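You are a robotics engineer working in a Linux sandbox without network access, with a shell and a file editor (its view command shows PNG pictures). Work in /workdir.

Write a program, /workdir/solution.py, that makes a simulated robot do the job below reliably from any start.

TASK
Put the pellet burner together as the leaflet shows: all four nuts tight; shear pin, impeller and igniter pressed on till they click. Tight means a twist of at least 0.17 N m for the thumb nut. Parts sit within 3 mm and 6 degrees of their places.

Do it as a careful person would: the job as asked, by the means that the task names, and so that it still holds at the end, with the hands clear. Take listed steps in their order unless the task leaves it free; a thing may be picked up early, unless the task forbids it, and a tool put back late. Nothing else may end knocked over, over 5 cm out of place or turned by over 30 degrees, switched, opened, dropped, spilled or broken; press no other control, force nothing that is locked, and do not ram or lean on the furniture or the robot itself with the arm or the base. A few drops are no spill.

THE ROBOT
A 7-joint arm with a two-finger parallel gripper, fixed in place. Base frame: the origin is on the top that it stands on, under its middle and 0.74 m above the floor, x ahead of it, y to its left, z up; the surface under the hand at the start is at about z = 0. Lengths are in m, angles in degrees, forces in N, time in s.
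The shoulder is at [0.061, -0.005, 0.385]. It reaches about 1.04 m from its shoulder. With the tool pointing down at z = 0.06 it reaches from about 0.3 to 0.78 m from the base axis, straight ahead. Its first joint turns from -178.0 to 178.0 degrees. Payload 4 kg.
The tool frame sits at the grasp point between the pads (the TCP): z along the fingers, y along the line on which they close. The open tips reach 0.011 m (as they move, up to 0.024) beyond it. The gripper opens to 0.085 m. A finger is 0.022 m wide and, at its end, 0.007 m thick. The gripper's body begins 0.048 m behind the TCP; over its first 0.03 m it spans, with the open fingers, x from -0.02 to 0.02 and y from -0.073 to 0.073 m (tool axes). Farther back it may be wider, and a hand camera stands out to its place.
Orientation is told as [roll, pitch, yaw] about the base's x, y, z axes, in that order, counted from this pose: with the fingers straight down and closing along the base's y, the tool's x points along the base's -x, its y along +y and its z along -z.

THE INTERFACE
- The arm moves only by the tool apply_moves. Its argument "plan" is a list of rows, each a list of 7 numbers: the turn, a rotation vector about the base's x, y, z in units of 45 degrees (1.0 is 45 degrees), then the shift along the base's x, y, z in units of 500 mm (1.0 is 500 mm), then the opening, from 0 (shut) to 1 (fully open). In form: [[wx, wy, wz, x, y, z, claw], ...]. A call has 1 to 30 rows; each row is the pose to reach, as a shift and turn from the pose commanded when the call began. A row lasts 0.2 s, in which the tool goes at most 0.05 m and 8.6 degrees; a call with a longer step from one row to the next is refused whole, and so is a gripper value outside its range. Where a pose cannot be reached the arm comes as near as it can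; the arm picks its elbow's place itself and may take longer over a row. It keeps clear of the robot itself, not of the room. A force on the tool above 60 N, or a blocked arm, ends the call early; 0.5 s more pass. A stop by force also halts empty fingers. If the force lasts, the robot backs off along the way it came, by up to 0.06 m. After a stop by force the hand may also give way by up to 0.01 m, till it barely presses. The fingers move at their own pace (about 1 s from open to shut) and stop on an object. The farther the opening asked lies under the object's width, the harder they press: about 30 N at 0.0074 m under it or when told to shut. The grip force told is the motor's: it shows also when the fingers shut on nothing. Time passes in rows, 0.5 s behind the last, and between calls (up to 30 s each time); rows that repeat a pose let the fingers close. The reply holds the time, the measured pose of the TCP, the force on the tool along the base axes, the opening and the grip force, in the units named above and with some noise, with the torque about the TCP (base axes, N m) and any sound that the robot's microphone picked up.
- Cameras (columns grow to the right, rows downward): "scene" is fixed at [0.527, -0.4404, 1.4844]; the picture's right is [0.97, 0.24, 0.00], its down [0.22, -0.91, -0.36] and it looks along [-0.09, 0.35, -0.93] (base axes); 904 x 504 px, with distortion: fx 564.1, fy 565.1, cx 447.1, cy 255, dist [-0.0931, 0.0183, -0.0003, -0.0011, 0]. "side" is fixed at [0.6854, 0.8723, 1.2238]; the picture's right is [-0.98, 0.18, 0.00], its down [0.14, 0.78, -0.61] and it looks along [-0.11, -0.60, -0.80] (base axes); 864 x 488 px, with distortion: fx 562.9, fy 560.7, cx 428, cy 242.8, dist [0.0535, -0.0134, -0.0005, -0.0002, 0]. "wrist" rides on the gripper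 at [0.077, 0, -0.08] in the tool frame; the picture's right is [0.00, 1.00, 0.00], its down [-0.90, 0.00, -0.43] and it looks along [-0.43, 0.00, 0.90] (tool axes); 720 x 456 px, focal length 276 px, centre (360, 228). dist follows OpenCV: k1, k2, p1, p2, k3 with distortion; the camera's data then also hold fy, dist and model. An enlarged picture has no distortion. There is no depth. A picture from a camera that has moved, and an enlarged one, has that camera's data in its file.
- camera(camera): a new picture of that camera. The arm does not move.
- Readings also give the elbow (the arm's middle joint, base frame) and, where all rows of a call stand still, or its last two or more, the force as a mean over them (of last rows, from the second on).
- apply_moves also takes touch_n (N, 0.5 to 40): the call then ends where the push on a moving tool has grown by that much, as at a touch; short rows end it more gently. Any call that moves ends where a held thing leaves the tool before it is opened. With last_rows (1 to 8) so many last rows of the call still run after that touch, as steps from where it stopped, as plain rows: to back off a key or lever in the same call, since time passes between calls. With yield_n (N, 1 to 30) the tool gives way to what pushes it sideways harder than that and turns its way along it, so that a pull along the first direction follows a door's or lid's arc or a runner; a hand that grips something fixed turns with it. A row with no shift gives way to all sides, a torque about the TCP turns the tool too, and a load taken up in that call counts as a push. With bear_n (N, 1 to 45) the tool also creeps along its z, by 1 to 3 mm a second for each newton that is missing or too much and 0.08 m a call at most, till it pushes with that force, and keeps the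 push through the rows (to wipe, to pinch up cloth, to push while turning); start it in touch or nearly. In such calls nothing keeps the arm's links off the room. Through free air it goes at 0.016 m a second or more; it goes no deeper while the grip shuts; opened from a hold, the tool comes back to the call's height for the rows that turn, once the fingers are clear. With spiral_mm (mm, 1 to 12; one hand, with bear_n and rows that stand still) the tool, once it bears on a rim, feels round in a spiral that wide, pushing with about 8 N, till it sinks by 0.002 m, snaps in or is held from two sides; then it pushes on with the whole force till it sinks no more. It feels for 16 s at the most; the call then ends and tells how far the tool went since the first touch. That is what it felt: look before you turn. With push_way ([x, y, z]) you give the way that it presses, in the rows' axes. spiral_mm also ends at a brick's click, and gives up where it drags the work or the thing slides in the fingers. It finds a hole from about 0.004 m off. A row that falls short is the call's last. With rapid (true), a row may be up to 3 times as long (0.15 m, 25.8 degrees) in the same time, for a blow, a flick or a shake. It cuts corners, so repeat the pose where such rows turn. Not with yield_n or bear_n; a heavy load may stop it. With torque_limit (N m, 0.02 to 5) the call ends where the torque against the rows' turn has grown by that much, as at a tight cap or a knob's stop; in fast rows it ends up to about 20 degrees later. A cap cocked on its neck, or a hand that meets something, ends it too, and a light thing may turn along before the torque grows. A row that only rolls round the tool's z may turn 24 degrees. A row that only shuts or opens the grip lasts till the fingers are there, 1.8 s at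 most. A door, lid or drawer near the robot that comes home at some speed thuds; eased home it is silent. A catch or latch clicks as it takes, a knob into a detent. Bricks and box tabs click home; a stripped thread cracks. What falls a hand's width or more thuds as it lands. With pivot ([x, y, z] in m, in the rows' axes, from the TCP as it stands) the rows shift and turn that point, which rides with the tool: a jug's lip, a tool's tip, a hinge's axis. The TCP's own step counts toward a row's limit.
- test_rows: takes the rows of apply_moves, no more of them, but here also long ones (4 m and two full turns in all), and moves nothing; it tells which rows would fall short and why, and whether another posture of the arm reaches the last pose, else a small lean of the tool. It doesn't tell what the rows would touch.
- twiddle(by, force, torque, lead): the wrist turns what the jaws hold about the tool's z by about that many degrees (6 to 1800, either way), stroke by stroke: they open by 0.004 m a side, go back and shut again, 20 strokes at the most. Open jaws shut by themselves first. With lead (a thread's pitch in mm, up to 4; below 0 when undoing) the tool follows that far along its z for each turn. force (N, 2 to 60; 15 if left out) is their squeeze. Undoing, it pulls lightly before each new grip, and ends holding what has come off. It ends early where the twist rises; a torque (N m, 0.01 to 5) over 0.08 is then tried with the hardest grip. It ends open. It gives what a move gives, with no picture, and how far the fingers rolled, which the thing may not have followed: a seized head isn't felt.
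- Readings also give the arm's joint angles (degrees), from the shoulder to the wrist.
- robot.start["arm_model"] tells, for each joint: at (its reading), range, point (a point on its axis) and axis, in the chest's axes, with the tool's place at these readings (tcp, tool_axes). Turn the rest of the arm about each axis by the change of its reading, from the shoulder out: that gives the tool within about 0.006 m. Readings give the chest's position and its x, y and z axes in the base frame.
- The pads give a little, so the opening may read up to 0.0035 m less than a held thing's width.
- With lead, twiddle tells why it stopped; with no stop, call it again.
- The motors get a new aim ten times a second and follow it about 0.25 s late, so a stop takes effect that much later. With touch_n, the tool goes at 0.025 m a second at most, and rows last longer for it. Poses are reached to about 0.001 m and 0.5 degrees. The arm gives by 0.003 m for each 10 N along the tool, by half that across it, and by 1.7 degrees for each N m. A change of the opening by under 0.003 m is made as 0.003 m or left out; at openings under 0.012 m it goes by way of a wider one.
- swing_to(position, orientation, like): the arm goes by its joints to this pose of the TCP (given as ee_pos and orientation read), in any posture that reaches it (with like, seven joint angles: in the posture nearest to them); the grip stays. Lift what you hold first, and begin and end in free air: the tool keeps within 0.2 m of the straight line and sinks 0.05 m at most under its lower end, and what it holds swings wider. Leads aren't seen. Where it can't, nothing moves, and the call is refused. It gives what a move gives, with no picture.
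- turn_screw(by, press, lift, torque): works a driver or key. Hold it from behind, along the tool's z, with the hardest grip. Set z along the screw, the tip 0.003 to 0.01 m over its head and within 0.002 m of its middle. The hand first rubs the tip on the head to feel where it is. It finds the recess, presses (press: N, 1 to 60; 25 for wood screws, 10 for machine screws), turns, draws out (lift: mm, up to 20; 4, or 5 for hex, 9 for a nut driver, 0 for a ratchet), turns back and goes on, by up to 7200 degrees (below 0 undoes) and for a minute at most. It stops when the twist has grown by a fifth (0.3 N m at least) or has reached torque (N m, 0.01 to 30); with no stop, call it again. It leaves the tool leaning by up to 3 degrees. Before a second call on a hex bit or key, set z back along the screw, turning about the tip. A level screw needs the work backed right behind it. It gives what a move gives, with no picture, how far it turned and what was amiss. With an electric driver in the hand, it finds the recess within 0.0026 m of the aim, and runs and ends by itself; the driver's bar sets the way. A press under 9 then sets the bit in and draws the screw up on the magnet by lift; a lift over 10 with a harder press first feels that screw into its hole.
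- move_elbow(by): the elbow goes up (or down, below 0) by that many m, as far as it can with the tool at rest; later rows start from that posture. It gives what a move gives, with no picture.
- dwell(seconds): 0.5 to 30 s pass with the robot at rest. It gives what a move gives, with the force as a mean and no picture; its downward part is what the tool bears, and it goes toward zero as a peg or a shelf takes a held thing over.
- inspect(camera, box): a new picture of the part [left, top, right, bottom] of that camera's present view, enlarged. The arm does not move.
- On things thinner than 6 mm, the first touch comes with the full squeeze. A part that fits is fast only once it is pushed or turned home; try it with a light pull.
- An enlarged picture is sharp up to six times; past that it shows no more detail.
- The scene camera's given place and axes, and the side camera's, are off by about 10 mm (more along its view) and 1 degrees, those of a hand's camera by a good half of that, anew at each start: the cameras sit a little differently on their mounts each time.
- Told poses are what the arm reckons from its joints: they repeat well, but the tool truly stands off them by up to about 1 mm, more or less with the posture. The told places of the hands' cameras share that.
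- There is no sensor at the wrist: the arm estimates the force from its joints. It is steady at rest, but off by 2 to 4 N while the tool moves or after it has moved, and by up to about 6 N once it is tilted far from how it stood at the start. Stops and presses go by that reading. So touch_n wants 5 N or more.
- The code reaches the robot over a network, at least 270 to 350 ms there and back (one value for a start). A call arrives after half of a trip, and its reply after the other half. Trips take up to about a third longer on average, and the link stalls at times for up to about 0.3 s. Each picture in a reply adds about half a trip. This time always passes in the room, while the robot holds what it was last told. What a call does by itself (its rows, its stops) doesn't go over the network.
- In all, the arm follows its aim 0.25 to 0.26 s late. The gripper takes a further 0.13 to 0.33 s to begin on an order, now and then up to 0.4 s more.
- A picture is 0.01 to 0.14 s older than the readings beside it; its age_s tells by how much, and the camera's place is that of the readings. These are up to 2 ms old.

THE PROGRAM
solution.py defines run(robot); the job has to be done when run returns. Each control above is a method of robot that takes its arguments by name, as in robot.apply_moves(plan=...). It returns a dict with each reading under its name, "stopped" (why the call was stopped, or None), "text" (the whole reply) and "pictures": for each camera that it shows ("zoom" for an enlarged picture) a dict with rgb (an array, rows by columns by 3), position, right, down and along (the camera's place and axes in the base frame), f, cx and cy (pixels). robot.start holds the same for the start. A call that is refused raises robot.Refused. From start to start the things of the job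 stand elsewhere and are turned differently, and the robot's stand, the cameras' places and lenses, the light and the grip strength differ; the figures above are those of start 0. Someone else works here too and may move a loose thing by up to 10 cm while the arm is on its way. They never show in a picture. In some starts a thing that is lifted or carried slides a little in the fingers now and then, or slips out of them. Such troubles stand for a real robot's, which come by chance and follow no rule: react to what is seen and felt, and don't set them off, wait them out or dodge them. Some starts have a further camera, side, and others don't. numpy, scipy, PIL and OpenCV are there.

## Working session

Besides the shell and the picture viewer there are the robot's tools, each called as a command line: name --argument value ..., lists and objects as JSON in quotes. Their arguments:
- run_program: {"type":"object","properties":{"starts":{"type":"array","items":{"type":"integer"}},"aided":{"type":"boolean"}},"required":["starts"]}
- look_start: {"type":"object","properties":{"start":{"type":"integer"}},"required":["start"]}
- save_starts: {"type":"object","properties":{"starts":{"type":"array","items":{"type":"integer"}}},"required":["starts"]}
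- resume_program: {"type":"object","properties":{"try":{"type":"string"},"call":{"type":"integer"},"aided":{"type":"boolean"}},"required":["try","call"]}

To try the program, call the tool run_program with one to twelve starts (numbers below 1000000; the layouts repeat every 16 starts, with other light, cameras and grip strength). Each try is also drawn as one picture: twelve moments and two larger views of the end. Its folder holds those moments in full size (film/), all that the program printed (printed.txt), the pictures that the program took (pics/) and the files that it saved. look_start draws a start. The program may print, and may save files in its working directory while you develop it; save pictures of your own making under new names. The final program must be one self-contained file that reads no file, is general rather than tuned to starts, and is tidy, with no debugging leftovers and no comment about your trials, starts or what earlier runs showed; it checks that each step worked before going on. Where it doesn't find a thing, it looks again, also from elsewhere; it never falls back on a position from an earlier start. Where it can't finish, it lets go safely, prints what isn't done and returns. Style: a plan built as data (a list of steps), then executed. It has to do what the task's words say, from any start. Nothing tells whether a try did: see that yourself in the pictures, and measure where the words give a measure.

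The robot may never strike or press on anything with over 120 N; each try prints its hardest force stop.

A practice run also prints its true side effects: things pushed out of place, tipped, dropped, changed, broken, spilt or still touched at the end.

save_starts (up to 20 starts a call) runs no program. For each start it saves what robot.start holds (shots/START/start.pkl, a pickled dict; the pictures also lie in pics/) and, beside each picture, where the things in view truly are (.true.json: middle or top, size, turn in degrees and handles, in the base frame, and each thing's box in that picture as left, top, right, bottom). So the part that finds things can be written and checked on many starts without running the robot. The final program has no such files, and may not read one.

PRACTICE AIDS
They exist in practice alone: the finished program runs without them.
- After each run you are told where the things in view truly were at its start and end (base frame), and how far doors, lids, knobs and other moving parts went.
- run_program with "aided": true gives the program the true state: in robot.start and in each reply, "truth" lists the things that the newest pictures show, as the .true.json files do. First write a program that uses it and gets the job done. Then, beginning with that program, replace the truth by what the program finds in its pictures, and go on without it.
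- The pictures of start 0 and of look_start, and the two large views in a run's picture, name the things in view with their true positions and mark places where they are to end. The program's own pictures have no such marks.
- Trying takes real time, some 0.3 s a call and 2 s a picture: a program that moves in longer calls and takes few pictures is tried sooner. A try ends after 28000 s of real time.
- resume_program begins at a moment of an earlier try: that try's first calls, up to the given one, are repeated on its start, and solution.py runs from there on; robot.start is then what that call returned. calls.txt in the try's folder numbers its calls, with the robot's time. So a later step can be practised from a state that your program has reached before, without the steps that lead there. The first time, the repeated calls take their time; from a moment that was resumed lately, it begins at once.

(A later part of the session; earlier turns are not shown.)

```bash
cd /workdir; cat src/f_bench.py
```

```text
# ---------------------------------------------------------------- what is where, and what the arm would touch

@dataclass(eq=False)
class Thing:
    kind: Kind
    pose: np.ndarray
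    score: float = 1.0
    seated: np.ndarray = None      # its pose on the chassis once it is fitted

    @property
    def body(self):
        return self.kind.model, self.pose

    @property
    def middle(self):
        return apply(self.pose, self.kind.model.middle)

    @property
    def corners(self):
        return apply(self.pose, self.kind.model.wire)


CORNER_PICKS = np.array(list(itertools.product((0, 1), (2, 3), (4, 5))))


def gap(boxes, frame, bodies, most):
    """The least distance, up to most, from boxes (rows of x0, x1, y0, y1, z0, z1 in frame) to (model, pose) pairs."""
    low, high = boxes[:, 0::2], boxes[:, 1::2]
    outer_low, outer_high = low.min(0) - most, high.max(0) + most
    corners, back = boxes[:, CORNER_PICKS].reshape(-1, 3), inverse(frame)
    for model, T in bodies:
        M = back @ T
        middle = apply(M, model.middle)
        if np.linalg.norm(middle - np.clip(middle, outer_low, outer_high)) > model.radius:
            continue
        most = min(most, model.distance(apply(inverse(M), corners)).min())
        points = apply(M, model.wire)
        points = points[np.all((points > outer_low) & (points < outer_high), axis=1)][:, None]
        if len(points):
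            over = np.maximum(low - points, points - high)
            most = min(most, (np.linalg.norm(np.maximum(over, 0), axis=2) + np.minimum(over.max(2), 0)).min())
    return most


def bounds(model):
    return np.stack([model.wire.min(0), model.wire.max(0)], 1).reshape(1, 6)


class Bench:
    def __init__(self, kinematics, chassis):
        self.kinematics, self.chassis, self.leaflet, self.things = kinematics, chassis, None, []

    def named(self, name, fitted=False):
        return [thing for thing in self.things if thing.kind.name == name and (thing.seated is not None) == fitted]

    def loose(self):
        return [thing for thing in self.things if thing.seated is None]

    def place_chassis(self, T):
        self.chassis = T
        for thing in self.things:
            if thing.seated is not None:
                thing.pose = T @ thing.seated

    def furniture(self):
        return [(CHASSIS, self.chassis), (BASE, np.eye(4))] + [(LEAFLET, self.leaflet)] * (self.leaflet is not None)

    def bodies(self, but=()):
        return self.furniture() + [thing.body for thing in self.things if thing not in but]

    def obstacles(self, but=()):
        handles = [(MUG_HANDLE, mug.pose) for mug in self.named('mug')]
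        return self.bodies(but) + handles + [(ROOM, self.chassis)]

    def spots(self, step):
        """Places on the table within the arm's reach."""
        spots = apply(self.chassis, grid(0.64, 0.43, 0, step=step) + [0, 0.012, -DECK * MM]) * [1, 1, 0]
        return spots[np.linalg.norm(spots - self.kinematics.shoulder, axis=1) < 1.08]

    def hand_gap(self, tool, opening, but=(), most=0.008):
        return gap(hand_boxes(opening) * MM, tool, self.obstacles(but), most)

    def arm_gap(self, tool):
        """How far the upper arm and the forearm stay from what is tall."""
        joints = self.kinematics.forward(self.kinematics.posture(tool))[1]
        points = dotted(joints[[1, 3]], joints[[3, 5]], 0.02)
        tall = [(ROOM, self.chassis), (MAST, np.eye(4))] + self.furniture()[2:]
        return min(model.distance(apply(inverse(T), points)).min() for model, T in tall) - ARM_RADIUS


# ---------------------------------------------------------------- choosing a hold

LEANS = np.unique(np.outer([1, -1], [0, 2, 5, 8, 12, 16, *range(20, 60, 5), *range(60, 181, 10)]))
PAD_HALF_WIDTH = 11.0
STROKE_PLAY = 0.009  # by which the fingers open between two strokes on a nut
STEEPEST = 0.56      # cosine of the farthest that the fingers may lean from straight down


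@dataclass
class Hold:
    """The tool's pose in a part's frame before and after the pads shut, and the width of the part there."""
    coming: np.ndarray
    tool: np.ndarray
    width: float
    cost: float = 0.0


def tool_tilt(T):
    return 180 - tilt_of(T)


def pad_place(grip, lean, height, down):
    """How far aside and how deep (mm) the pads go, their tips above the ground and the part's lowest free place."""
    aside, sine, cosine = np.array([0, -4, 4, -7, 7, -9, 9]), np.sin(np.radians(lean)), np.cos(np.radians(lean))
    needed = grip.span * abs(sine)
    depth = height - PAD_HALF_WIDTH * abs(down[0]) + aside * down[0] - abs(down[1]) * (grip.width / 2 + 12)
    depth = np.minimum(depth / down[2], max(grip.depth, needed))
    if abs(lean) <= 45 or grip.span:
        corner = PAD_HALF_WIDTH * abs(sine) + aside * sine
        depth = np.minimum(depth, (max(grip.depth, needed) - corner) / max(abs(cosine), 0.1))
        depth[depth * abs(cosine) + corner < needed - 1] = 0
    best = np.argmax(np.minimum(depth, 5) + 0.2 * depth - 0.25 * abs(aside))
    return aside[best], depth[best]


def possible_holds(thing, rolled):
    """The holds that come square on to the thing, or those that come rolled."""
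    ground, holds = thing.corners[:, 2].min(), []
    for grip in thing.kind.grips:
        rolls = [roll for roll in range(-grip.roll, grip.roll + 1, 6) if bool(roll) == rolled]
        for frame, side, slide, roll in itertools.product(grip.frames, grip.headings, grip.slides, rolls):
            centre, leaning = (grip.centre + slide * heading(side + 90)) * MM, turn(roll * heading(side + 90))
            upward = (thing.pose @ frame)[2, :3] @ leaning
            height = (apply(thing.pose @ frame, centre)[2] - ground) / MM - 1.9
            for lean in LEANS[abs(LEANS) <= grip.lean] if abs(upward @ heading(side)) < 0.75 else ():
                square_on = hand_pose(centre, side + 90, lean)[:3, :3]
                down = -upward @ square_on
                aside, depth = pad_place(grip, lean, height, down) if down[2] > STEEPEST else (0, 0)
                if depth > 0.8:
                    reach = pose([-aside * MM, 0, depth * MM - tip_reach(grip.width * MM)])
                    coming, tool = (frame @ pose(centre, R) @ reach for R in (leaning @ square_on, square_on))
                    cost = (min(abs(lean), 180 - abs(lean)) + tool_tilt(thing.pose @ coming)) / 24 + abs(roll) / 6
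                    holds.append(Hold(coming, tool, grip.width * MM, grip.cost + cost + abs(slide) / 25))
    return holds


def backed(tool, distance):
    return shifted(tool, -distance * tool[:3, 2])


def hover_over(thing, tool):
    """The tool drawn back along its fingers until it has the thing in full view."""
    reach = (thing.corners - tool[:3, 3]) @ tool[:3, 2]
    return backed(tool, max(0.06, 0.045 - reach.min()))


def pick_cost(bench, thing, hold, margin=0.8 * MM):
    """What speaks against taking the thing with this hold, and the opening to come with."""
    tool = thing.pose @ hold.coming
    hover = hover_over(thing, tool)
    cost = max(map(bench.kinematics.lift_strain, (tool, hover)))
    if np.isfinite(cost) and bench.arm_gap(tool) > 0.01:
        if gap(hand_boxes(hold.width + 3 * MM) * MM, thing.pose @ hold.tool, [thing.body], MM) < margin - MM:
            return np.inf, None
        for extra, play in enumerate((7, 4.5, 2.5, 1.2)):
            opening = min(hold.width + 2 * (play + angle_between(hold.coming, hold.tool) * hold.width * 5) * MM, FULL_OPENING)
            least = bench.hand_gap(tool, opening, [thing])
            if least > margin and gap(hand_boxes(opening) * MM, tool, [thing.body], MM) > margin - 0.3 * MM:
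                way = min(bench.hand_gap(between(tool, hover, share), opening, [thing]) for share in (0.25, 0.5, 0.75, 1))
                if way > margin + max(3.2 - 1.5 * extra, 0) * MM:
                    return cost + (0, 0.7, 2.5, 8)[extra] + max(0, 5 - way / MM) / 4, opening
    return np.inf, None


def set_cost(bench, thing, tool, width):
    """What speaks against letting go of the thing with the tool there, and the opening for it."""
    cost = max(bench.kinematics.lift_strain(tool), bench.kinematics.strain(backed(tool, 0.045)))
    if np.isfinite(cost) and bench.arm_gap(tool) > 0.01:
        for extra, play in enumerate((5, 2.5)):
            opening = min(width + 2 * play * MM, FULL_OPENING)
            poses = [(tool, width), (tool, opening), (backed(tool, 0.015), opening), (backed(tool, 0.04), opening)]
            least = min(bench.hand_gap(T, span, [thing]) for T, span in poses)
            if least > (1.2 - 0.7 * extra) * MM:
                return cost + 0.7 * extra + max(0, 4 - least / MM) ** 2 / 7, opening
    return np.inf, None


def cheapest(options, further_cost, best=None):
    """Of (cost, option) pairs, the (cost, option, detail) that is cheapest with its further cost, unless best is."""
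    for cost, option in sorted(options, key=lambda pair: pair[0]):
        if best and cost >= best[0]:
            break
        more, detail = further_cost(option)
        if cost + more < (best[0] if best else np.inf):
            best = (cost + more, option, detail)
    return best


def best_rest(kind, hold):
    """How a part that is held so is best let go on the table, to lie as nearly upright as can be; and the cost of that."""
    hand = apply(hold.tool, (hand_boxes(hold.width + 0.01) * MM)[:, CORNER_PICKS].reshape(-1, 3))
    options = []
    for rest in kind.rests:
        T = min((rest @ alike for alike in kind.alike), key=lambda T: tool_tilt(T @ hold.tool))
        short = max(0.0, tool_tilt(T @ hold.tool) - 50)
        T = pose(rotation=turn(short * unit(np.cross(UP, (T @ hold.tool)[:3, 2])))) @ T
        T = shifted(T, -apply(T, kind.model.middle) * [1, 1, 0] - apply(T, kind.model.wire)[:, 2].min() * UP)
        fall = max(0.0, 1.0 - apply(T, hand)[:, 2].min() / MM)
        if short < (42 if 45 < tilt_of(rest) < 135 else 3) and fall < 8:
            cost = tilt_of(rest) / 5 + tool_tilt(T @ hold.tool) / 12 + short / 4 + fall
            options.append((cost, shifted(T, fall * MM * UP), short + fall < 1))
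    return min(options, key=lambda option: option[0], default=(np.inf, None, False))


def crowding(bench, thing, spots):
    """What speaks against having the thing at each of these spots of the table."""
    others = bench.obstacles([thing])[:-1]
    free = np.min([other.distance(apply(inverse(T), spots + 0.004 * UP)) for other, T in others], 0)
    edge = np.min([0.65, 0.42] - np.abs(apply(inverse(bench.chassis), spots)[:, :2]), axis=1)
    radius = np.linalg.norm((spots - bench.kinematics.shoulder)[:, :2], axis=1)
    return np.abs(radius - 0.48) / 0.15 + np.maximum(thing.kind.model.radius + 0.07 - np.minimum(free, edge - 0.04), 0) / 0.02


def free_round(bench, thing, T):
    """How far the thing, at pose T, would be from everything but the table."""
    return gap(bounds(thing.kind.model), shifted(T, 2 * MM * UP), bench.obstacles([thing])[:-1], 0.02)


def parking_place(bench, thing, hold, rest, next_holds):
    """A pose like rest on the table, clear of everything and in easy reach, from where the thing can be taken with one
    of the next holds, if there are any; and the opening to let go with."""
    spots = bench.spots(0.03)
    costs = crowding(bench, thing, spots) + np.linalg.norm(spots - thing.middle, axis=1)
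    options = [(costs[k], pose(spots[k], yaw=yaw) @ rest) for k in np.argsort(costs)[:80:2] for yaw in range(0, 360, 30)]

    def cost_of(T):
        cost, opening = set_cost(bench, thing, T @ hold.tool, hold.width)
        if np.isinf(cost) or free_round(bench, thing, T) < 0.015:
            return np.inf, None
        thing.pose = T
        taken = any(pick_cost(bench, thing, other)[0] < 2 for other in next_holds)
        return cost + 5 * (bool(next_holds) and not taken), opening

    best = cheapest(options, cost_of)
    if best is None:
        raise Trouble(f'there is no room to lay the {thing.kind.name} down')
    return best[1:]


# ---------------------------------------------------------------- working with the finger tips

def fingertip_poses(bench, point):
    """Poses of the shut hand with the lowest edge of its tips at the point, and what speaks against each."""
    bearing = bench.kinematics.bearing(point)
    for side, lean in itertools.product(range(-120, 121, 30), (0, -6, -12, -20, -30, 12, 25)):
        tool = hand_pose(point, bearing + side, lean) @ pose([np.sign(lean) * PAD_HALF_WIDTH * MM, 0, -tip_reach(0)])
        yield abs(lean) / 10 + bench.kinematics.lift_strain(tool), tool


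def best_push(bench, thing):
    """The tool's pose at the start of a push that takes the thing to a freer place, and the shift of that push."""
    options, low = [], thing.corners[:, 2].min()
    for angle, length in itertools.product(range(0, 360, 20), (0.035, 0.07)):
        way = heading(angle)
        gaps = [free_round(bench, thing, shifted(thing.pose, share * length * way)) for share in (0.35, 0.7, 1)]
        if min(gaps) > 0 and gaps[-1] > 5 * MM:
            behind = thing.middle + (((thing.corners - thing.middle) @ way).min() - 0.018) * way
            crowded = crowding(bench, thing, (thing.middle + length * way)[None] * [1, 1, 0])[0]
            for cost, tool in fingertip_poses(bench, np.r_[behind[:2], low + 4 * MM]):
                options.append((crowded + cost / 2, (tool, (length + 0.006) * way)))

    def cost_of(option):
        tool, shift = option
        coming = min(bench.hand_gap(backed(tool, distance), 0) for distance in (0, 0.02, 0.04, 0.08))
        clear = coming > 2 * MM and min(bench.hand_gap(shifted(tool, share * shift), 0, [thing]) for share in (0.5, 1)) > 2 * MM
        return bench.kinematics.strain(shifted(tool, shift)) if clear and bench.arm_gap(tool) > 0.01 else np.inf, None

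    best = cheapest(options, cost_of)
    if best is None:
        raise Trouble(f'the {thing.kind.name} can be neither held nor pushed')
    return best[1]


def best_stroke(bench, nut):
    """The poses of the tool along the longest clockwise stroke that it can give the nut."""
    grip = nut.kind.grips[0]
    head, best = apply(nut.pose, np.array(grip.centre) * MM), (0, None)
    for lean, side in itertools.product(range(0, 30, 4), (0, -30, 30, -60, 60)):
        reach = pose([0, 0, 6 * MM - tip_reach(grip.width * MM)])
        arc = [hand_pose(head, bench.kinematics.bearing(head) + side + angle, -lean) @ reach for angle in range(75, -76, -15)]
        if 10 - lean / 4 > best[0]:
            free = [max(map(bench.kinematics.strain, (T, backed(T, 0.03)))) < 2.5
                    and bench.hand_gap(shifted(T, -7 * MM * UP), grip.width * MM + STROKE_PLAY, [nut]) > 2 * MM for T in arc]
            for good, run in itertools.groupby(zip(free, arc), key=lambda pair: pair[0]):
                poses = [T for _, T in run]
                if good and len(poses) > 2 and len(poses) - 1 - lean / 4 > best[0]:
                    best = (len(poses) - 1 - lean / 4, poses[:len(poses) - 1 + len(poses) % 2])
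    if best[1] is None:
        raise Trouble('there is no room to turn the nut')
    return best[1]
```

```bash
cd /workdir; cat src/h_scout.py src/e_arm.py
```

```text
# ---------------------------------------------------------------- looking

SURE, LIKELY, POSSIBLE = 0.8, 0.55, 0.3      # scores of a match
STATION_HEIGHT = 0.48


def overlap(one, other):
    """Whether two things would take up the same room."""
    if np.linalg.norm(one.middle - other.middle) > one.kind.model.radius + other.kind.model.radius:
        return False
    if {one.kind.name, other.kind.name} in ({'auger', 'rest'}, {'stand', 'pin'}, {'stand', 'igniter'}):
        return False
    outlines = [cv2.convexHull(np.float32(thing.corners[:, :2] / MM)) for thing in (one, other)]
    return cv2.intersectConvexConvex(*outlines)[0] > 0.3 * min(map(cv2.contourArea, outlines))


class Scout:
    """Finds the chassis and the things round it, and keeps their poses true."""

    def __init__(self, hand):
        self.hand, self.kinematics = hand, hand.kinematics
        self.bench, self.leads, self.stations, self.in_stand = None, [], [], set(IN_STAND)

    def station(self, bearing, radius, lean=25.5):
        return hand_pose(self.kinematics.shoulder * [1, 1, 0] + radius * heading(bearing) + STATION_HEIGHT * UP, bearing, lean)

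    def set_up(self):
        """Finds the chassis, and from several pictures of it how the camera sits on its mount."""
        hand, first = self.hand, self.kinematics.bearing(self.hand.tool[:3, 3])
        inward = -35 if first > 0 else 35
        for T in [self.station(first + k * inward, *spot) for spot in ((0.36, 16), (0.46, 25.5)) for k in (0, 1, 2)]:
            hand.swing(T)
            hand.go([T])
            view = hand.look()
            chassis, score = find_chassis(view)
            if score > 0.48:
                self.bench = hand.bench = Bench(self.kinematics, pose([*chassis[:2, 3], DECK * MM], yaw=yaw_of(chassis)))
                if self.calibrate([view]):
                    return
        raise Trouble('the chassis was not found')

    def calibrate(self, views):
        hand, guess = self.hand, self.bench.chassis
        bearing = self.kinematics.bearing(guess[:3, 3])
        fits = [fit_chassis(views[0], guess, 0.028)]
        for side, height in ((-100, 0.27), (0, 0.2), (100, 0.22), (50, 0.3), (-50, 0.22), (0, 0.32)):
            hand.travel(self.kinematics.within_reach(hand_pose([*guess[:2, 3], height], bearing + side)))
            view = hand.look()
            T = fit_chassis(view, guess, 0.028)
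            hit, seen = match(CHASSIS, T, [view])
            if hit > 0.5 and seen > 0.55:
                views, fits = views + [view], fits + [T]
            if len(views) == 4:
                self.bench.chassis, hand.mount = calibrate(views, fits)
                return True
        return False

    def missing(self):
        counts = {kind: kind.count - sum(thing.kind is kind for thing in self.bench.things) for kind in KINDS.values()}
        return [kind for kind, count in counts.items() if count > 0 and kind.name not in self.in_stand]

    def model_of(self, kind):
        return filled_stand(self.in_stand) if kind.name == 'stand' else kind.model

    def next_stations(self):
        """Places to look from, not used before, that together show the whole table."""
        bench, spots = self.bench, self.bench.spots(0.04) + 0.015 * UP
        spots = spots[np.min([model.distance(apply(inverse(T), spots)) for model, T in bench.furniture()], 0) > 0.015]
        options = []
        for bearing, radius, lean in itertools.product(range(-120, 121, 10), (0.3, 0.42, 0.55), (25.5, 10)):
            T = self.station(bearing, radius, lean)
            fresh = all(apart(T, used) > 0.07 for used in self.stations)
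            at_ease = np.isfinite(self.kinematics.strain(T)) and self.kinematics.posture(T)[1] > -12
            if fresh and at_ease and self.hand.room(T) >= TRAVEL_ROOM:
                camera = Camera(T @ WRIST_CAMERA, self.hand.mount, FULL_OPENING)
                near = np.linalg.norm((spots - camera.eye)[:, :2], axis=1) < 0.42
                options.append((T, near & camera.inside(camera.project(spots), 25) & camera.sees(spots, bench.furniture())))
        chosen, unseen = [], np.ones(len(spots), bool)
        while options and len(chosen) < 5:
            T, shown = max(options, key=lambda option: (option[1] & unseen).sum())
            if (shown & unseen).sum() < 8:
                break
            chosen.append(T)
            unseen &= ~shown
        self.stations += chosen
        return sorted(chosen, key=lambda T: self.kinematics.bearing(T[:3, 3]))

    def note_leads(self, view, centre, reach, fallen):
        """Notes where in the view, within reach of centre, each missing thing may lie; if it may have fallen,
        then also on its side or on the chassis."""
        bench, others = self.bench, self.bench.bodies()

        def shown(spots, cover):
            spots = spots[view.inside(view.project(spots), 5)]
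            return spots[~mask_at(view.covered(cover + [view.fingers]), view.project(spots + 0.015 * UP))]

        spots = shown(bench.spots(0.004), others)
        if len(spots) < 100:
            return
        masks = colour_masks(view, spots[::len(spots) // 500 + 1])
        if fallen:
            spots = np.vstack([spots, shown(apply(bench.chassis, grid(0.18, 0.097, 0, step=0.004)), others[1:])])
        spots = spots[np.linalg.norm((spots - centre)[:, :2], axis=1) < reach]
        for kind in self.missing():
            rests = [shifted(kind.rests[0], 3 * MM * UP)] if kind.rolls else kind.rests if fallen else kind.rests[:1]
            for rest in rests:
                found = search(kind, self.model_of(kind), rest, view, masks, spots, others)
                self.leads += [Thing(kind, T, score - tilt_of(rest) / 2000) for score, T in found if score > POSSIBLE]

    def follow_leads(self):
        """Takes the best leads for true; a doubtful one only after a closer look."""
        leads, self.leads, refuted = sorted(self.leads, key=lambda lead: -lead.score), [], []
        for lead in leads:
            doubts = [other for other in refuted if other.kind is lead.kind]
            if lead.kind not in self.missing() or any(overlap(lead, other) for other in self.bench.things + doubts):
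                continue
            if lead.score < SURE and lead.kind.name in ('rest', 'mug'):
                if lead.score > LIKELY:
                    self.admit(lead)
            elif lead.score >= SURE or (len(doubts) < 3 and self.visit(lead)):
                self.admit(lead)
            else:
                refuted.append(lead)

    def admit(self, thing):
        self.bench.things.append(thing)
        if thing.kind.name == 'stand':
            self.bench.things += [Thing(KINDS[name], thing.pose @ IN_STAND[name]) for name in sorted(self.in_stand)]

    def visit(self, thing, attempt=0):
        self.hand.travel(self.hand.viewpoint(thing.middle, 0.26, attempt))
        return self.refit(thing, self.hand.look(thing.corners, 0.02), 8 * MM) > LIKELY

    def refit(self, thing, view, reach):
        """Fits a lying thing anew within reach of its pose, and tells how well it matches."""
        kind, model = thing.kind, self.model_of(thing.kind)
        others = self.bench.furniture() if kind.name == 'stand' else self.bench.bodies([thing])
        flat = abs(thing.pose[2, 2]) > 0.997 and not kind.rolls
        shifts, trials = grid(reach, reach, 0, step=1.5 * MM), []
        for roll in range(0, 360, 20) if kind.rolls else (0,):
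            rolled = thing.pose @ pose(rotation=turn([roll, 0, 0]))
            turns = [turned(rolled, yaw * UP, thing.middle) for yaw in ((0, -4, 4, -8, 8) if kind.period or not flat else (0,))]
            scores = np.array([scan(model, T, shifts, view, 1.2 * MM, model.radius / 20, others) for T in turns])
            best, shift = np.unravel_index(scores.argmax(), scores.shape)
            trials.append((scores.max(), shifted(turns[best], shifts[shift])))
        stray = spread(3, 3, 0.4, 0.4, 0.4, 4) if flat else spread(3, 3, 2, 4 + 8 * kind.rolls, 4, 4)
        fits = []
        for _, T in sorted(trials, key=lambda trial: -trial[0])[:6]:
            T = refine(model, T, [view], stray, (3, 2, 1.5, 1, 1), others, turn(yaw_of(T) * UP))
            hit, seen = match(model, T, [view], others)
            fits.append((hit / kind.usual * min(1, seen / 0.5), T))
        thing.score, T = max(fits, key=lambda fit: fit[0])
        if thing.score > LIKELY:
            thing.pose = T
        return thing.score

    def needed(self):
        return [kind for kind in self.missing() if kind.name not in ('rest', 'mug')]

    def survey(self, fallen=False):
        """Looks over the whole table, from new places each time, until all parts are found."""
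        self.stations = []
        for attempt in range(3):
            views = []
            for T in self.next_stations():
                with contextlib.suppress(Trouble):
                    self.hand.travel(T)
                    views.append(self.hand.panorama())
            if self.bench.leaflet is None and views:
                self.bench.leaflet = find_leaflet(self.bench.chassis, views)
            while views:
                self.note_leads(views[-1], views.pop().eye, 0.55, fallen or attempt == 2)
            self.follow_leads()
            if not self.needed():
                return
        raise Trouble('not found: ' + ', '.join(kind.name for kind in self.needed()))

    def forget(self, thing):
        """Gives a thing up for lost, with the stand and all in it if it is one of these."""
        names = self.in_stand | {'stand'}
        lost = [other for other in self.bench.things if other.kind.name in names] if thing.kind.name in names else [thing]
        self.bench.things = [other for other in self.bench.things if other not in lost]

    def look_round(self, place):
        """Finds anew what is missing or has been moved: round this place first, then everywhere."""
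        place = place * [1, 1, 0]
        for attempt in range(2):
            self.hand.travel(self.hand.viewpoint(place, 0.36, attempt))
            view = self.hand.panorama()
            for thing in self.bench.loose():
                near = np.linalg.norm((thing.middle - place)[:2]) < 0.22 and thing.kind.name not in self.in_stand
                shown = view.sees(thing.corners, self.bench.bodies([thing])).mean() > 0.8
                if near and shown and self.refit(thing, view, 4 * MM) < LIKELY:
                    self.forget(thing)
            self.note_leads(view, place, 0.3, True)
            self.follow_leads()
            if not self.needed():
                return
        self.survey(True)

    def find_again(self, thing):
        self.forget(thing)
        self.look_round(thing.middle)

    def follow_up(self, thing):
        """Finds out from here how a thing lies that has just been let go or pushed, and looks for it if it is gone."""
        if self.refit(thing, self.hand.look(thing.corners, 0.02), 12 * MM) < LIKELY:
            self.find_again(thing)
# ---------------------------------------------------------------- the arm

FINGERS_DOWN = np.diag([-1.0, 1.0, -1.0])
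FULL_OPENING = 0.085
WRIST_LENGTH, UPPER_ARM, FOREARM, ARM_RADIUS = 0.3095, 0.4208, 0.3144, 0.055
NEAREST, FARTHEST = 0.2455, 0.727     # from the shoulder to the wrist


class Trouble(Exception):
    """Something did not go as meant; the step is taken up anew."""


class Kinematics:
    """The arm with its elbow up."""

    def __init__(self, start):
        model, chest = start['arm_model'], np.array(start['chest position'])
        self.at = np.array(model['at'])
        self.points, self.axes = np.array(model['point']) + chest, unit(model['axis'])
        self.tool = pose(np.array(model['tcp']) + chest, Rotation.from_matrix(np.array(model['tool_axes']).T).as_matrix())
        self.shoulder = np.r_[self.points[0, :2], self.points[1, 2]]

    def forward(self, joints):
        """The tool's pose, and a point on each joint's axis with its direction."""
        R, t, points, axes = np.eye(3), np.zeros(3), np.zeros((7, 3)), np.zeros((7, 3))
        for j in range(7):
            points[j], axes[j] = R @ self.points[j] + t, R @ self.axes[j]
            R = R @ turn(self.axes[j] * (joints[j] - self.at[j]))
            t = points[j] - R @ self.points[j]
        return pose(t, R) @ self.tool, points, axes

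    def bearing(self, point):
        return np.degrees(np.arctan2(point[1] - self.shoulder[1], point[0] - self.shoulder[0]))

    def stretch(self, T):
        """Distance from the shoulder to the wrist."""
        return np.linalg.norm(T[:3, 3] - WRIST_LENGTH * T[:3, 2] - self.shoulder)

    def posture(self, T):
        """Joint angles for this tool pose, or for the nearest one within reach; the joints' ranges are not heeded."""
        wrist = T[:3, 3] - WRIST_LENGTH * T[:3, 2]
        a, b, d = UPPER_ARM, FOREARM, np.clip(self.stretch(T), 0.2, 0.73)
        lean = np.arccos(unit(wrist - self.shoulder)[2]) - np.arccos((a * a + d * d - b * b) / (2 * a * d))
        elbow = np.pi - np.arccos((a * a + b * b - d * d) / (2 * a * b))
        joints = np.array([self.bearing(wrist), np.degrees(lean), 0, np.degrees(elbow), 0, 0, 0])
        M = self.forward(joints)[0][:3, :3].T @ T[:3, :3]
        joints[4:] = -np.degrees([np.arctan2(-M[1, 2], -M[0, 2]), -np.arccos(np.clip(M[2, 2], -1, 1)),
                                  np.arctan2(-M[2, 1], M[2, 0])])
        return joints

    def strain(self, T):
        """How near this tool pose takes the arm to its limits: 0 at ease, inf beyond them."""
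        d = self.stretch(T)
        if not NEAREST < d < FARTHEST:
            return np.inf
        q = np.abs(self.posture(T))
        if q[0] > 150 or q[4] > 100 or not 5 < q[5] < 110 or q[6] > 165:
            return np.inf
        excess = [(NEAREST + 0.018 - d) / 0.01, (d - FARTHEST + 0.03) / 0.018, (q[4] - 45) / 40, (13 - q[5]) / 6,
                  (q[6] - 115) / 32]
        return q[6] / 400 + (np.maximum(excess, 0) ** 2).sum()

    def lift_strain(self, T):
        """The strain at this pose and on the way straight up from it."""
        below = self.shoulder[2] - (T[2, 3] - WRIST_LENGTH * T[2, 2])
        return max(self.strain(T), self.strain(shifted(T, np.clip(below, 0, 0.1) * UP)))

    def way(self, A, B):
        """Tool poses from A to B as all joints turn evenly."""
        first, last = self.posture(A), self.posture(B)
        count = int(np.abs((last - first) / [3, 3, 3, 3, 8, 8, 12]).max()) + 2
        return [A, *(self.forward(joints)[0] for joints in np.linspace(first, last, count)[1:-1]), B]

    def within_reach(self, T):
        """The pose moved in or out until the arm reaches it."""
        outward = heading(self.bearing(T[:3, 3] - WRIST_LENGTH * T[:3, 2]))
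        for _ in range(40):
            d = self.stretch(T)
            T = shifted(T, outward * 0.005 * (int(d < NEAREST) - int(d > FARTHEST)))
        return T


def hand_pose(place, camera_side, lean=0.0):
    """The tool at place, fingers down, its camera on the side of that heading, the fingers leaning towards it."""
    return pose(place, turn([0, 0, camera_side + 180]) @ turn([0, lean, 0]) @ FINGERS_DOWN)


def between(A, B, share):
    return pose(A[:3, 3] + share * (B[:3, 3] - A[:3, 3]), turn(share * turn_of(B @ inverse(A))) @ A[:3, :3])


def strides(path, step, angle):
    """Poses along a path, evenly spaced so that no stride is longer than step or angle."""
    costs = [max(apart(A, B) / step, angle_between(A, B) / angle, 1e-6) for A, B in zip(path, path[1:])]
    ends = np.cumsum(costs)
    marks = np.linspace(0, ends[-1], int(np.ceil(ends[-1])) + 1)[1:]
    legs = np.minimum(np.searchsorted(ends, marks), len(costs) - 1)
    return [between(path[k], path[k + 1], 1 - (ends[k] - mark) / costs[k]) for k, mark in zip(legs, marks)]


class Arm:
    """Moves and readings, in the frame of the wrist camera's told poses."""

    def __init__(self, robot):
        self.robot, self.kinematics = robot, Kinematics(robot.start)
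        self.mount, self.offset, self.opening = np.eye(4), np.zeros(3), robot.start['grip_width']
        self.told = ''
        self.note(robot.start)

    def note(self, reply):
        rotation = Rotation.from_euler('xyz', reply['orientation'], degrees=True).as_matrix() @ FINGERS_DOWN
        self.aim = self.tool = pose(np.array(reply['ee_pos']) + self.offset, rotation)
        self.reply, self.stopped, self.joints = reply, reply['stopped'], np.array(reply['joint angles'])
        self.width, self.force = reply['grip_width'], np.array(reply['force'])
        self.told += reply['text'].lower()
        return reply

    def was_told(self, *words):
        """Whether a reply has held one of these words since told was last emptied."""
        return any(word in self.told for word in words)

    def call(self, control, **arguments):
        try:
            return self.note(getattr(self.robot, control)(**arguments))
        except self.robot.Refused as refusal:
            raise Trouble(f'{control} was refused: {refusal}')

    def send(self, poses, **options):
        """One call through these poses.  The commanded pose is not told, so it is kept track of as aim."""
        share = float(np.clip(self.opening / FULL_OPENING, 0, 1))
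        turns = [turn_of(T @ inverse(self.aim)) for T in poses]
        rows = [[*map(float, w / 45), *map(float, (T[:3, 3] - self.aim[:3, 3]) / 0.5), share] for w, T in zip(turns, poses)]
        self.call('apply_moves', plan=rows, **options)
        self.aimed_at(poses[-1])

    def aimed_at(self, T):
        if not self.stopped and apart(self.tool, T) < 1.5 * MM:
            self.aim = between(T, self.tool, 0.2)

    def follow(self, path, step=0.045, angle=8.0, **options):
        """Goes along the poses of a path; False if the move was stopped."""
        poses = strides([self.aim, *path], step, angle)
        while poses:
            turned = [angle_between(self.aim, T) > 160 for T in poses[:30]]
            count = turned.index(True) if any(turned) else len(turned)
            self.send(poses[:count], **options)
            if self.stopped:
                return False
            poses = strides([self.aim, *poses[count:]], step * 1.05, angle * 1.05) if poses[count:] else []
        return True

    def go(self, path, **options):
        if not self.follow(path, **options):
            raise Trouble(f'a move was stopped: {self.stopped}')

    def swing(self, T):
        """Goes by the joints, into the posture with the elbow up."""
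        angles = Rotation.from_matrix(T[:3, :3] @ FINGERS_DOWN).as_euler('xyz', degrees=True)
        try:
            self.note(self.robot.swing_to(position=(T[:3, 3] - self.offset).tolist(), orientation=angles.tolist(),
                                          like=self.kinematics.posture(T).tolist()))
        except self.robot.Refused:
            self.follow(self.kinematics.way(self.aim, T)[1:])
        if self.stopped:
            raise Trouble(f'a swing was stopped: {self.stopped}')

    def grip(self, opening):
        self.opening = opening
        self.send([self.aim])

    def view(self, picture):
        view = View(picture, self.mount, self.width)
        change = 0.3 * (view.tool[:3, 3] - self.tool[:3, 3])
        self.offset, self.tool, self.aim = self.offset + change, shifted(self.tool, change), shifted(self.aim, change)
        return view

    def enlarged(self, low, high):
        return self.robot.inspect(camera='wrist', box=[float(v) for v in (*low, *high)])['pictures']['zoom']

    def look(self, points=None, margin=0.0):
        """A wrist picture, enlarged round the given points if there are any."""
        if points is not None:
            camera = Camera(self.tool @ WRIST_CAMERA, self.mount, self.width)
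            uv, room = camera.project(points), margin / np.maximum(camera.local(points)[:, 2:], 0.02) * WRIST_F
            low, high = np.clip((uv - room).min(0), 0, WRIST_SIZE), np.clip((uv + room).max(0), 0, WRIST_SIZE)
            half = WRIST_SIZE / min(5.0, (WRIST_SIZE / np.maximum(high - low, 1)).min()) / 2
            if half[0] < 0.43 * WRIST_SIZE[0]:
                middle = np.clip((low + high) / 2, half, WRIST_SIZE - half)
                return self.view(self.enlarged(middle - half, middle + half))
        return self.view(self.robot.camera(camera='wrist')['pictures']['wrist'])

    def panorama(self):
        """The whole wrist picture at twice its size, put together from four enlargements."""
        half = WRIST_SIZE / 2
        tiles = [[self.enlarged(half * (x, y), half * (x + 1, y + 1)) for x in (0, 1)] for y in (0, 1)]
        return self.view({**tiles[0][0], 'rgb': np.vstack([np.hstack([tile['rgb'] for tile in row]) for row in tiles])})
```

run_program --starts '[0,3,5,8]' --aided true

```text
start 0: the program ran to its end; ended at 623 s after 333 calls; force stops 0; side effects: none; picture: runs/014_start0/film.png
truly, at the start (base frame, m): fire pot middle [0.319, -0.224, 0.03], turned 66.0 degrees; flame spreader middle [-0.031, -0.194, 0.023], turned 45.0 degrees; combustion fan middle [0.441, 0.285, 0.013], turned -157.0 degrees; fan guard middle [0.61, 0.409, 0.004], turned -59.0 degrees; auger motor middle [0.64, 0.185, 0.037], turned -135.0 degrees; nylon bearing middle [0.752, -0.002, 0.014], turned -143.0 degrees; auger middle [0.547, -0.092, 0.02], turned 50.0 degrees; auger cover middle [0.868, 0.065, 0.024], turned 116.0 degrees; pellet funnel middle [0.236, 0.013, 0.023], turned -77.0 degrees; thumb nut middle [0.336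, -0.418, 0.012], turned -100.0 degrees; thumb nut middle [0.277, -0.334, 0.012], turned -35.0 degrees; thumb nut middle [0.249, -0.075, 0.012], turned 116.0 degrees; thumb nut middle [0.205, -0.429, 0.012], turned -177.0 degrees; igniter rod middle [0.183, -0.236, 0.046], turned -116.0 degrees; cooling impeller middle [0.736, 0.24, 0.011], turned 152.0 degrees; shear pin middle [0.165, -0.272, 0.054], turned -116.0 degrees
truly, at the end (base frame, m): fire pot middle [0.345, -0.051, 0.045], turned 45.0 degrees; flame spreader middle [0.345, -0.051, 0.089], turned 160.0 degrees; combustion fan middle [0.441, 0.285, 0.013], turned -157.0 degrees; fan guard middle [0.61, 0.409, 0.004], turned -59.0 degrees; auger motor middle [0.516, 0.119, 0.097], turned -135.0 degrees; nylon bearing middle [0.47, 0.073, 0.074], turned -135.0 degrees; auger middle [0.439, 0.043, 0.078], turned -135.0 degrees; auger cover middle [0.416, 0.02, 0.084], turned -135.0 degrees; pellet funnel middle [0.441, 0.044, 0.12], turned -45.0 degrees; thumb nut middle [0.336, -0.418, 0.012], turned -100.0 degrees; thumb nut middle [0.277, -0.334, 0.012], turned -35.0 degrees; thumb nut middle [0.249, -0.075, 0.012], turned 116.0 degrees; thumb nut middle [0.205, -0.429, 0.012], turned -177.0 degrees; igniter rod middle [0.344, -0.115, 0.05], turned -75.0 degrees; cooling impeller middle [0.532, 0.127, 0.133], turned 146.0 degrees; shear pin middle [0.497, 0.101, 0.083], turned -2.0 degrees
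spreader: the fingers did not close on the spreader
spreader: the spreader was not where it had been
The burner is put together.

start 3: the program ran to its end; ended at 1113 s after 495 calls; force stops 0; side effects: none; picture: runs/014_start3/film.png
truly, at the start (base frame, m): fire pot middle [0.227, -0.445, 0.03], turned 100.0 degrees; flame spreader middle [0.314, -0.665, 0.023], turned -114.0 degrees; combustion fan middle [0.204, 0.088, 0.013], turned -63.0 degrees; fan guard middle [0.243, 0.322, 0.004], turned 108.0 degrees; auger motor middle [0.385, 0.131, 0.037], turned 29.0 degrees; nylon bearing middle [0.469, 0.283, 0.014], turned 81.0 degrees; auger middle [0.465, -0.53, 0.014], turned -93.0 degrees; auger cover middle [0.54, 0.191, 0.024], turned 75.0 degrees; pellet funnel middle [0.375, -0.481, 0.023], turned 49.0 degrees; thumb nut middle [0.143, -0.265, 0.012], turned -160.0 degrees; thumb nut middle [0.339, -0.38, 0.012], turned 37.0 degrees; thumb nut middle [0.09, -0.225, 0.012], turned -173.0 degrees; thumb nut middle [0.036, -0.349, 0.012], turned 85.0 degrees; igniter rod middle [0.222, -0.588, 0.046], turned -121.0 degrees; cooling impeller middle [0.451, 0.015, 0.011], turned -137.0 degrees; shear pin middle [0.201, -0.622, 0.054], turned -121.0 degrees
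truly, at the end (base frame, m): fire pot middle [0.28, -0.292, 0.045], turned 90.0 degrees; flame spreader middle [0.314, -0.665, 0.023], turned -114.0 degrees; combustion fan middle [0.204, 0.088, 0.013], turned -63.0 degrees; fan guard middle [0.243, 0.322, 0.004], turned 108.0 degrees; auger motor middle [0.28, -0.051, 0.097], turned -90.0 degrees; nylon bearing middle [0.28, -0.116, 0.074], turned 89.0 degrees; auger middle [0.277, -0.131, 0.107], turned -90.0 degrees; auger cover middle [0.54, 0.191, 0.024], turned 75.0 degrees; pellet funnel middle [0.375, -0.481, 0.023], turned 49.0 degrees; thumb nut middle [0.143, -0.265, 0.012], turned -160.0 degrees; thumb nut middle [0.339, -0.38, 0.012], turned 37.0 degrees; thumb nut middle [0.09, -0.225, 0.012], turned -173.0 degrees; thumb nut middle [0.036, -0.349, 0.012], turned 85.0 degrees; igniter rod middle [0.222, -0.588, 0.046], turned -121.0 degrees; cooling impeller middle [0.286, -0.034, 0.133], turned -150.0 degrees; shear pin middle [0.431, 0.302, 0.009], turned 2.0 degrees
pin: the pin does not click
pin: the pin does not sit in its place
pin: a move was stopped: stopped in row 1: the force on the tool changed by as much as was asked; the commanded pose now lies on the row's line, as far along as the tool got
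pin: a move was stopped: stopped in row 2: the force on the tool changed by as much as was asked; the commanded pose now lies on the row's line, as far along as the tool got
pin: the fingers did not close on the pin
pin: the pin needs another hold
pin: the pin cannot be held so that it fits
pin: the pin was not where it had been
pin: the pin was not where it had been
pin: the fingers did not close on the pin
Stopped, as the pin could not be fitted. Not fitted: pin, cover, igniter, spreader, funnel.

start 5: the program ran to its end; ended at 705 s after 307 calls; force stops 0; side effects: none; picture: runs/014_start5/film.png
truly, at the start (base frame, m): fire pot middle [0.525, -0.428, 0.03], turned -155.0 degrees; flame spreader middle [0.374, -0.462, 0.023], turned 90.0 degrees; combustion fan middle [0.23, 0.203, 0.013], turned -113.0 degrees; fan guard middle [0.212, 0.295, 0.004], turned 0.0 degrees; auger motor middle [0.518, 0.268, 0.037], turned -3.0 degrees; nylon bearing middle [0.308, 0.233, 0.014], turned 20.0 degrees; auger middle [0.463, -0.099, 0.02], turned -65.0 degrees; auger cover middle [0.384, 0.146, 0.024], turned 21.0 degrees; pellet funnel middle [0.281, -0.344, 0.023], turned 165.0 degrees; thumb nut middle [0.034, -0.505, 0.012], turned 34.0 degrees; thumb nut middle [0.101, -0.247, 0.012], turned -41.0 degrees; thumb nut middle [0.394, -0.379, 0.012], turned 161.0 degrees; thumb nut middle [0.159, -0.464, 0.012], turned -37.0 degrees; igniter rod middle [0.239, -0.488, 0.046], turned -106.0 degrees; cooling impeller middle [0.43, 0.369, 0.011], turned 126.0 degrees; shear pin middle [0.228, -0.526, 0.054], turned -106.0 degrees
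truly, at the end (base frame, m): fire pot middle [0.281, -0.192, 0.045], turned -90.0 degrees; flame spreader middle [0.374, -0.462, 0.023], turned 90.0 degrees; combustion fan middle [0.23, 0.203, 0.013], turned -113.0 degrees; fan guard middle [0.212, 0.295, 0.004], turned 0.0 degrees; auger motor middle [0.28, 0.049, 0.097], turned -90.0 degrees; nylon bearing middle [0.28, -0.017, 0.074], turned -90.0 degrees; auger middle [0.28, -0.058, 0.078], turned -90.0 degrees; auger cover middle [0.384, 0.146, 0.024], turned 21.0 degrees; pellet funnel middle [0.281, -0.344, 0.023], turned 165.0 degrees; thumb nut middle [0.034, -0.505, 0.012], turned 34.0 degrees; thumb nut middle [0.101, -0.247, 0.012], turned -41.0 degrees; thumb nut middle [0.394, -0.379, 0.012], turned 161.0 degrees; thumb nut middle [0.159, -0.464, 0.012], turned -37.0 degrees; igniter rod middle [0.239, -0.488, 0.046], turned -106.0 degrees; cooling impeller middle [0.286, 0.066, 0.133], turned 101.0 degrees; shear pin middle [0.279, 0.43, 0.009], turned -89.0 degrees
auger: a move was stopped: stopped in row 3: the held thing left the tool; the commanded pose is now the measured one
auger: the auger needs another hold
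pin: a move was stopped: stopped in row 1: the force on the tool changed by as much as was asked; the commanded pose now lies on the row's line, as far along as the tool got
pin: a move was stopped: stopped in row 2: the force on the tool changed by as much as was asked; the commanded pose now lies on the row's line, as far along as the tool got
pin: the fingers did not close on the pin
pin: the fingers did not close on the pin
pin: the fingers did not close on the pin
pin: the pin did not come up
pin: the fingers did not close on the pin
pin: the pin did not come up
pin: the pin needs another hold
pin: the pin needs another hold
Stopped, as the pin could not be fitted. Not fitted: pin, cover, igniter, spreader, funnel.

start 8: the program ran to its end; ended at 473 s after 225 calls; force stops 0; side effects: none; picture: runs/014_start8/film.png
truly, at the start (base frame, m): fire pot middle [0.342, -0.534, 0.03], turned -170.0 degrees; flame spreader middle [0.21, -0.623, 0.023], turned 116.0 degrees; combustion fan middle [0.168, 0.153, 0.013], turned -63.0 degrees; fan guard middle [0.371, 0.344, 0.004], turned -105.0 degrees; auger motor middle [0.282, 0.135, 0.037], turned -103.0 degrees; auger middle [0.362, -0.055, 0.014], turned 88.0 degrees; auger cover middle [0.433, 0.195, 0.024], turned 35.0 degrees; pellet funnel middle [0.373, -0.285, 0.023], turned -177.0 degrees; thumb nut middle [0.034, -0.415, 0.012], turned 26.0 degrees; thumb nut middle [0.041, -0.253, 0.012], turned -151.0 degrees; thumb nut middle [0.427, -0.433, 0.012], turned 148.0 degrees; thumb nut middle [0.069, -0.641, 0.012], turned 71.0 degrees; igniter rod middle [0.16, -0.469, 0.046], turned -87.0 degrees; cooling impeller middle [0.19, 0.29, 0.011], turned 104.0 degrees;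 shear pin middle [0.162, -0.509, 0.054], turned -87.0 degrees; pin stand middle [0.161, -0.489, 0.028], turned -87.0 degrees
truly, at the end (base frame, m): fire pot middle [0.23, -0.242, 0.045], turned -90.0 degrees; flame spreader middle [0.21, -0.623, 0.023], turned 116.0 degrees; combustion fan middle [0.168, 0.153, 0.013], turned -63.0 degrees; fan guard middle [0.371, 0.344, 0.004], turned -105.0 degrees; auger motor middle [0.23, -0.001, 0.097], turned -90.0 degrees; nylon bearing middle [0.23, -0.066, 0.074], turned 91.0 degrees; auger middle [0.231, -0.108, 0.078], turned -89.0 degrees; auger cover middle [0.433, 0.195, 0.024], turned 35.0 degrees; pellet funnel middle [0.373, -0.285, 0.023], turned -177.0 degrees; thumb nut middle [0.034, -0.415, 0.012], turned 26.0 degrees; thumb nut middle [0.041, -0.253, 0.012], turned -151.0 degrees; thumb nut middle [0.427, -0.433, 0.012], turned 148.0 degrees; thumb nut middle [0.069, -0.641, 0.012], turned 71.0 degrees; igniter rod middle [0.16, -0.469, 0.046], turned -87.0 degrees; cooling impeller middle [0.236, 0.016, 0.133], turned 50.0 degrees; shear pin middle [0.237, -0.549, 0.009], turned 111.0 degrees
auger: the auger needs another hold
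auger: a swing was stopped: the held thing left the tool; the commanded pose is now the measured one
auger: the auger needs another hold
pin: there is no free way
pin: there is no free way
pin: there is no free way
pin: there is no free way
pin: there is no free way
pin: there is no free way
pin: there is no free way
pin: there is no free way
pin: there is no free way
pin: there is no free way
Stopped, as the pin could not be fitted. Not fitted: pin, cover, igniter, spreader, funnel.
```

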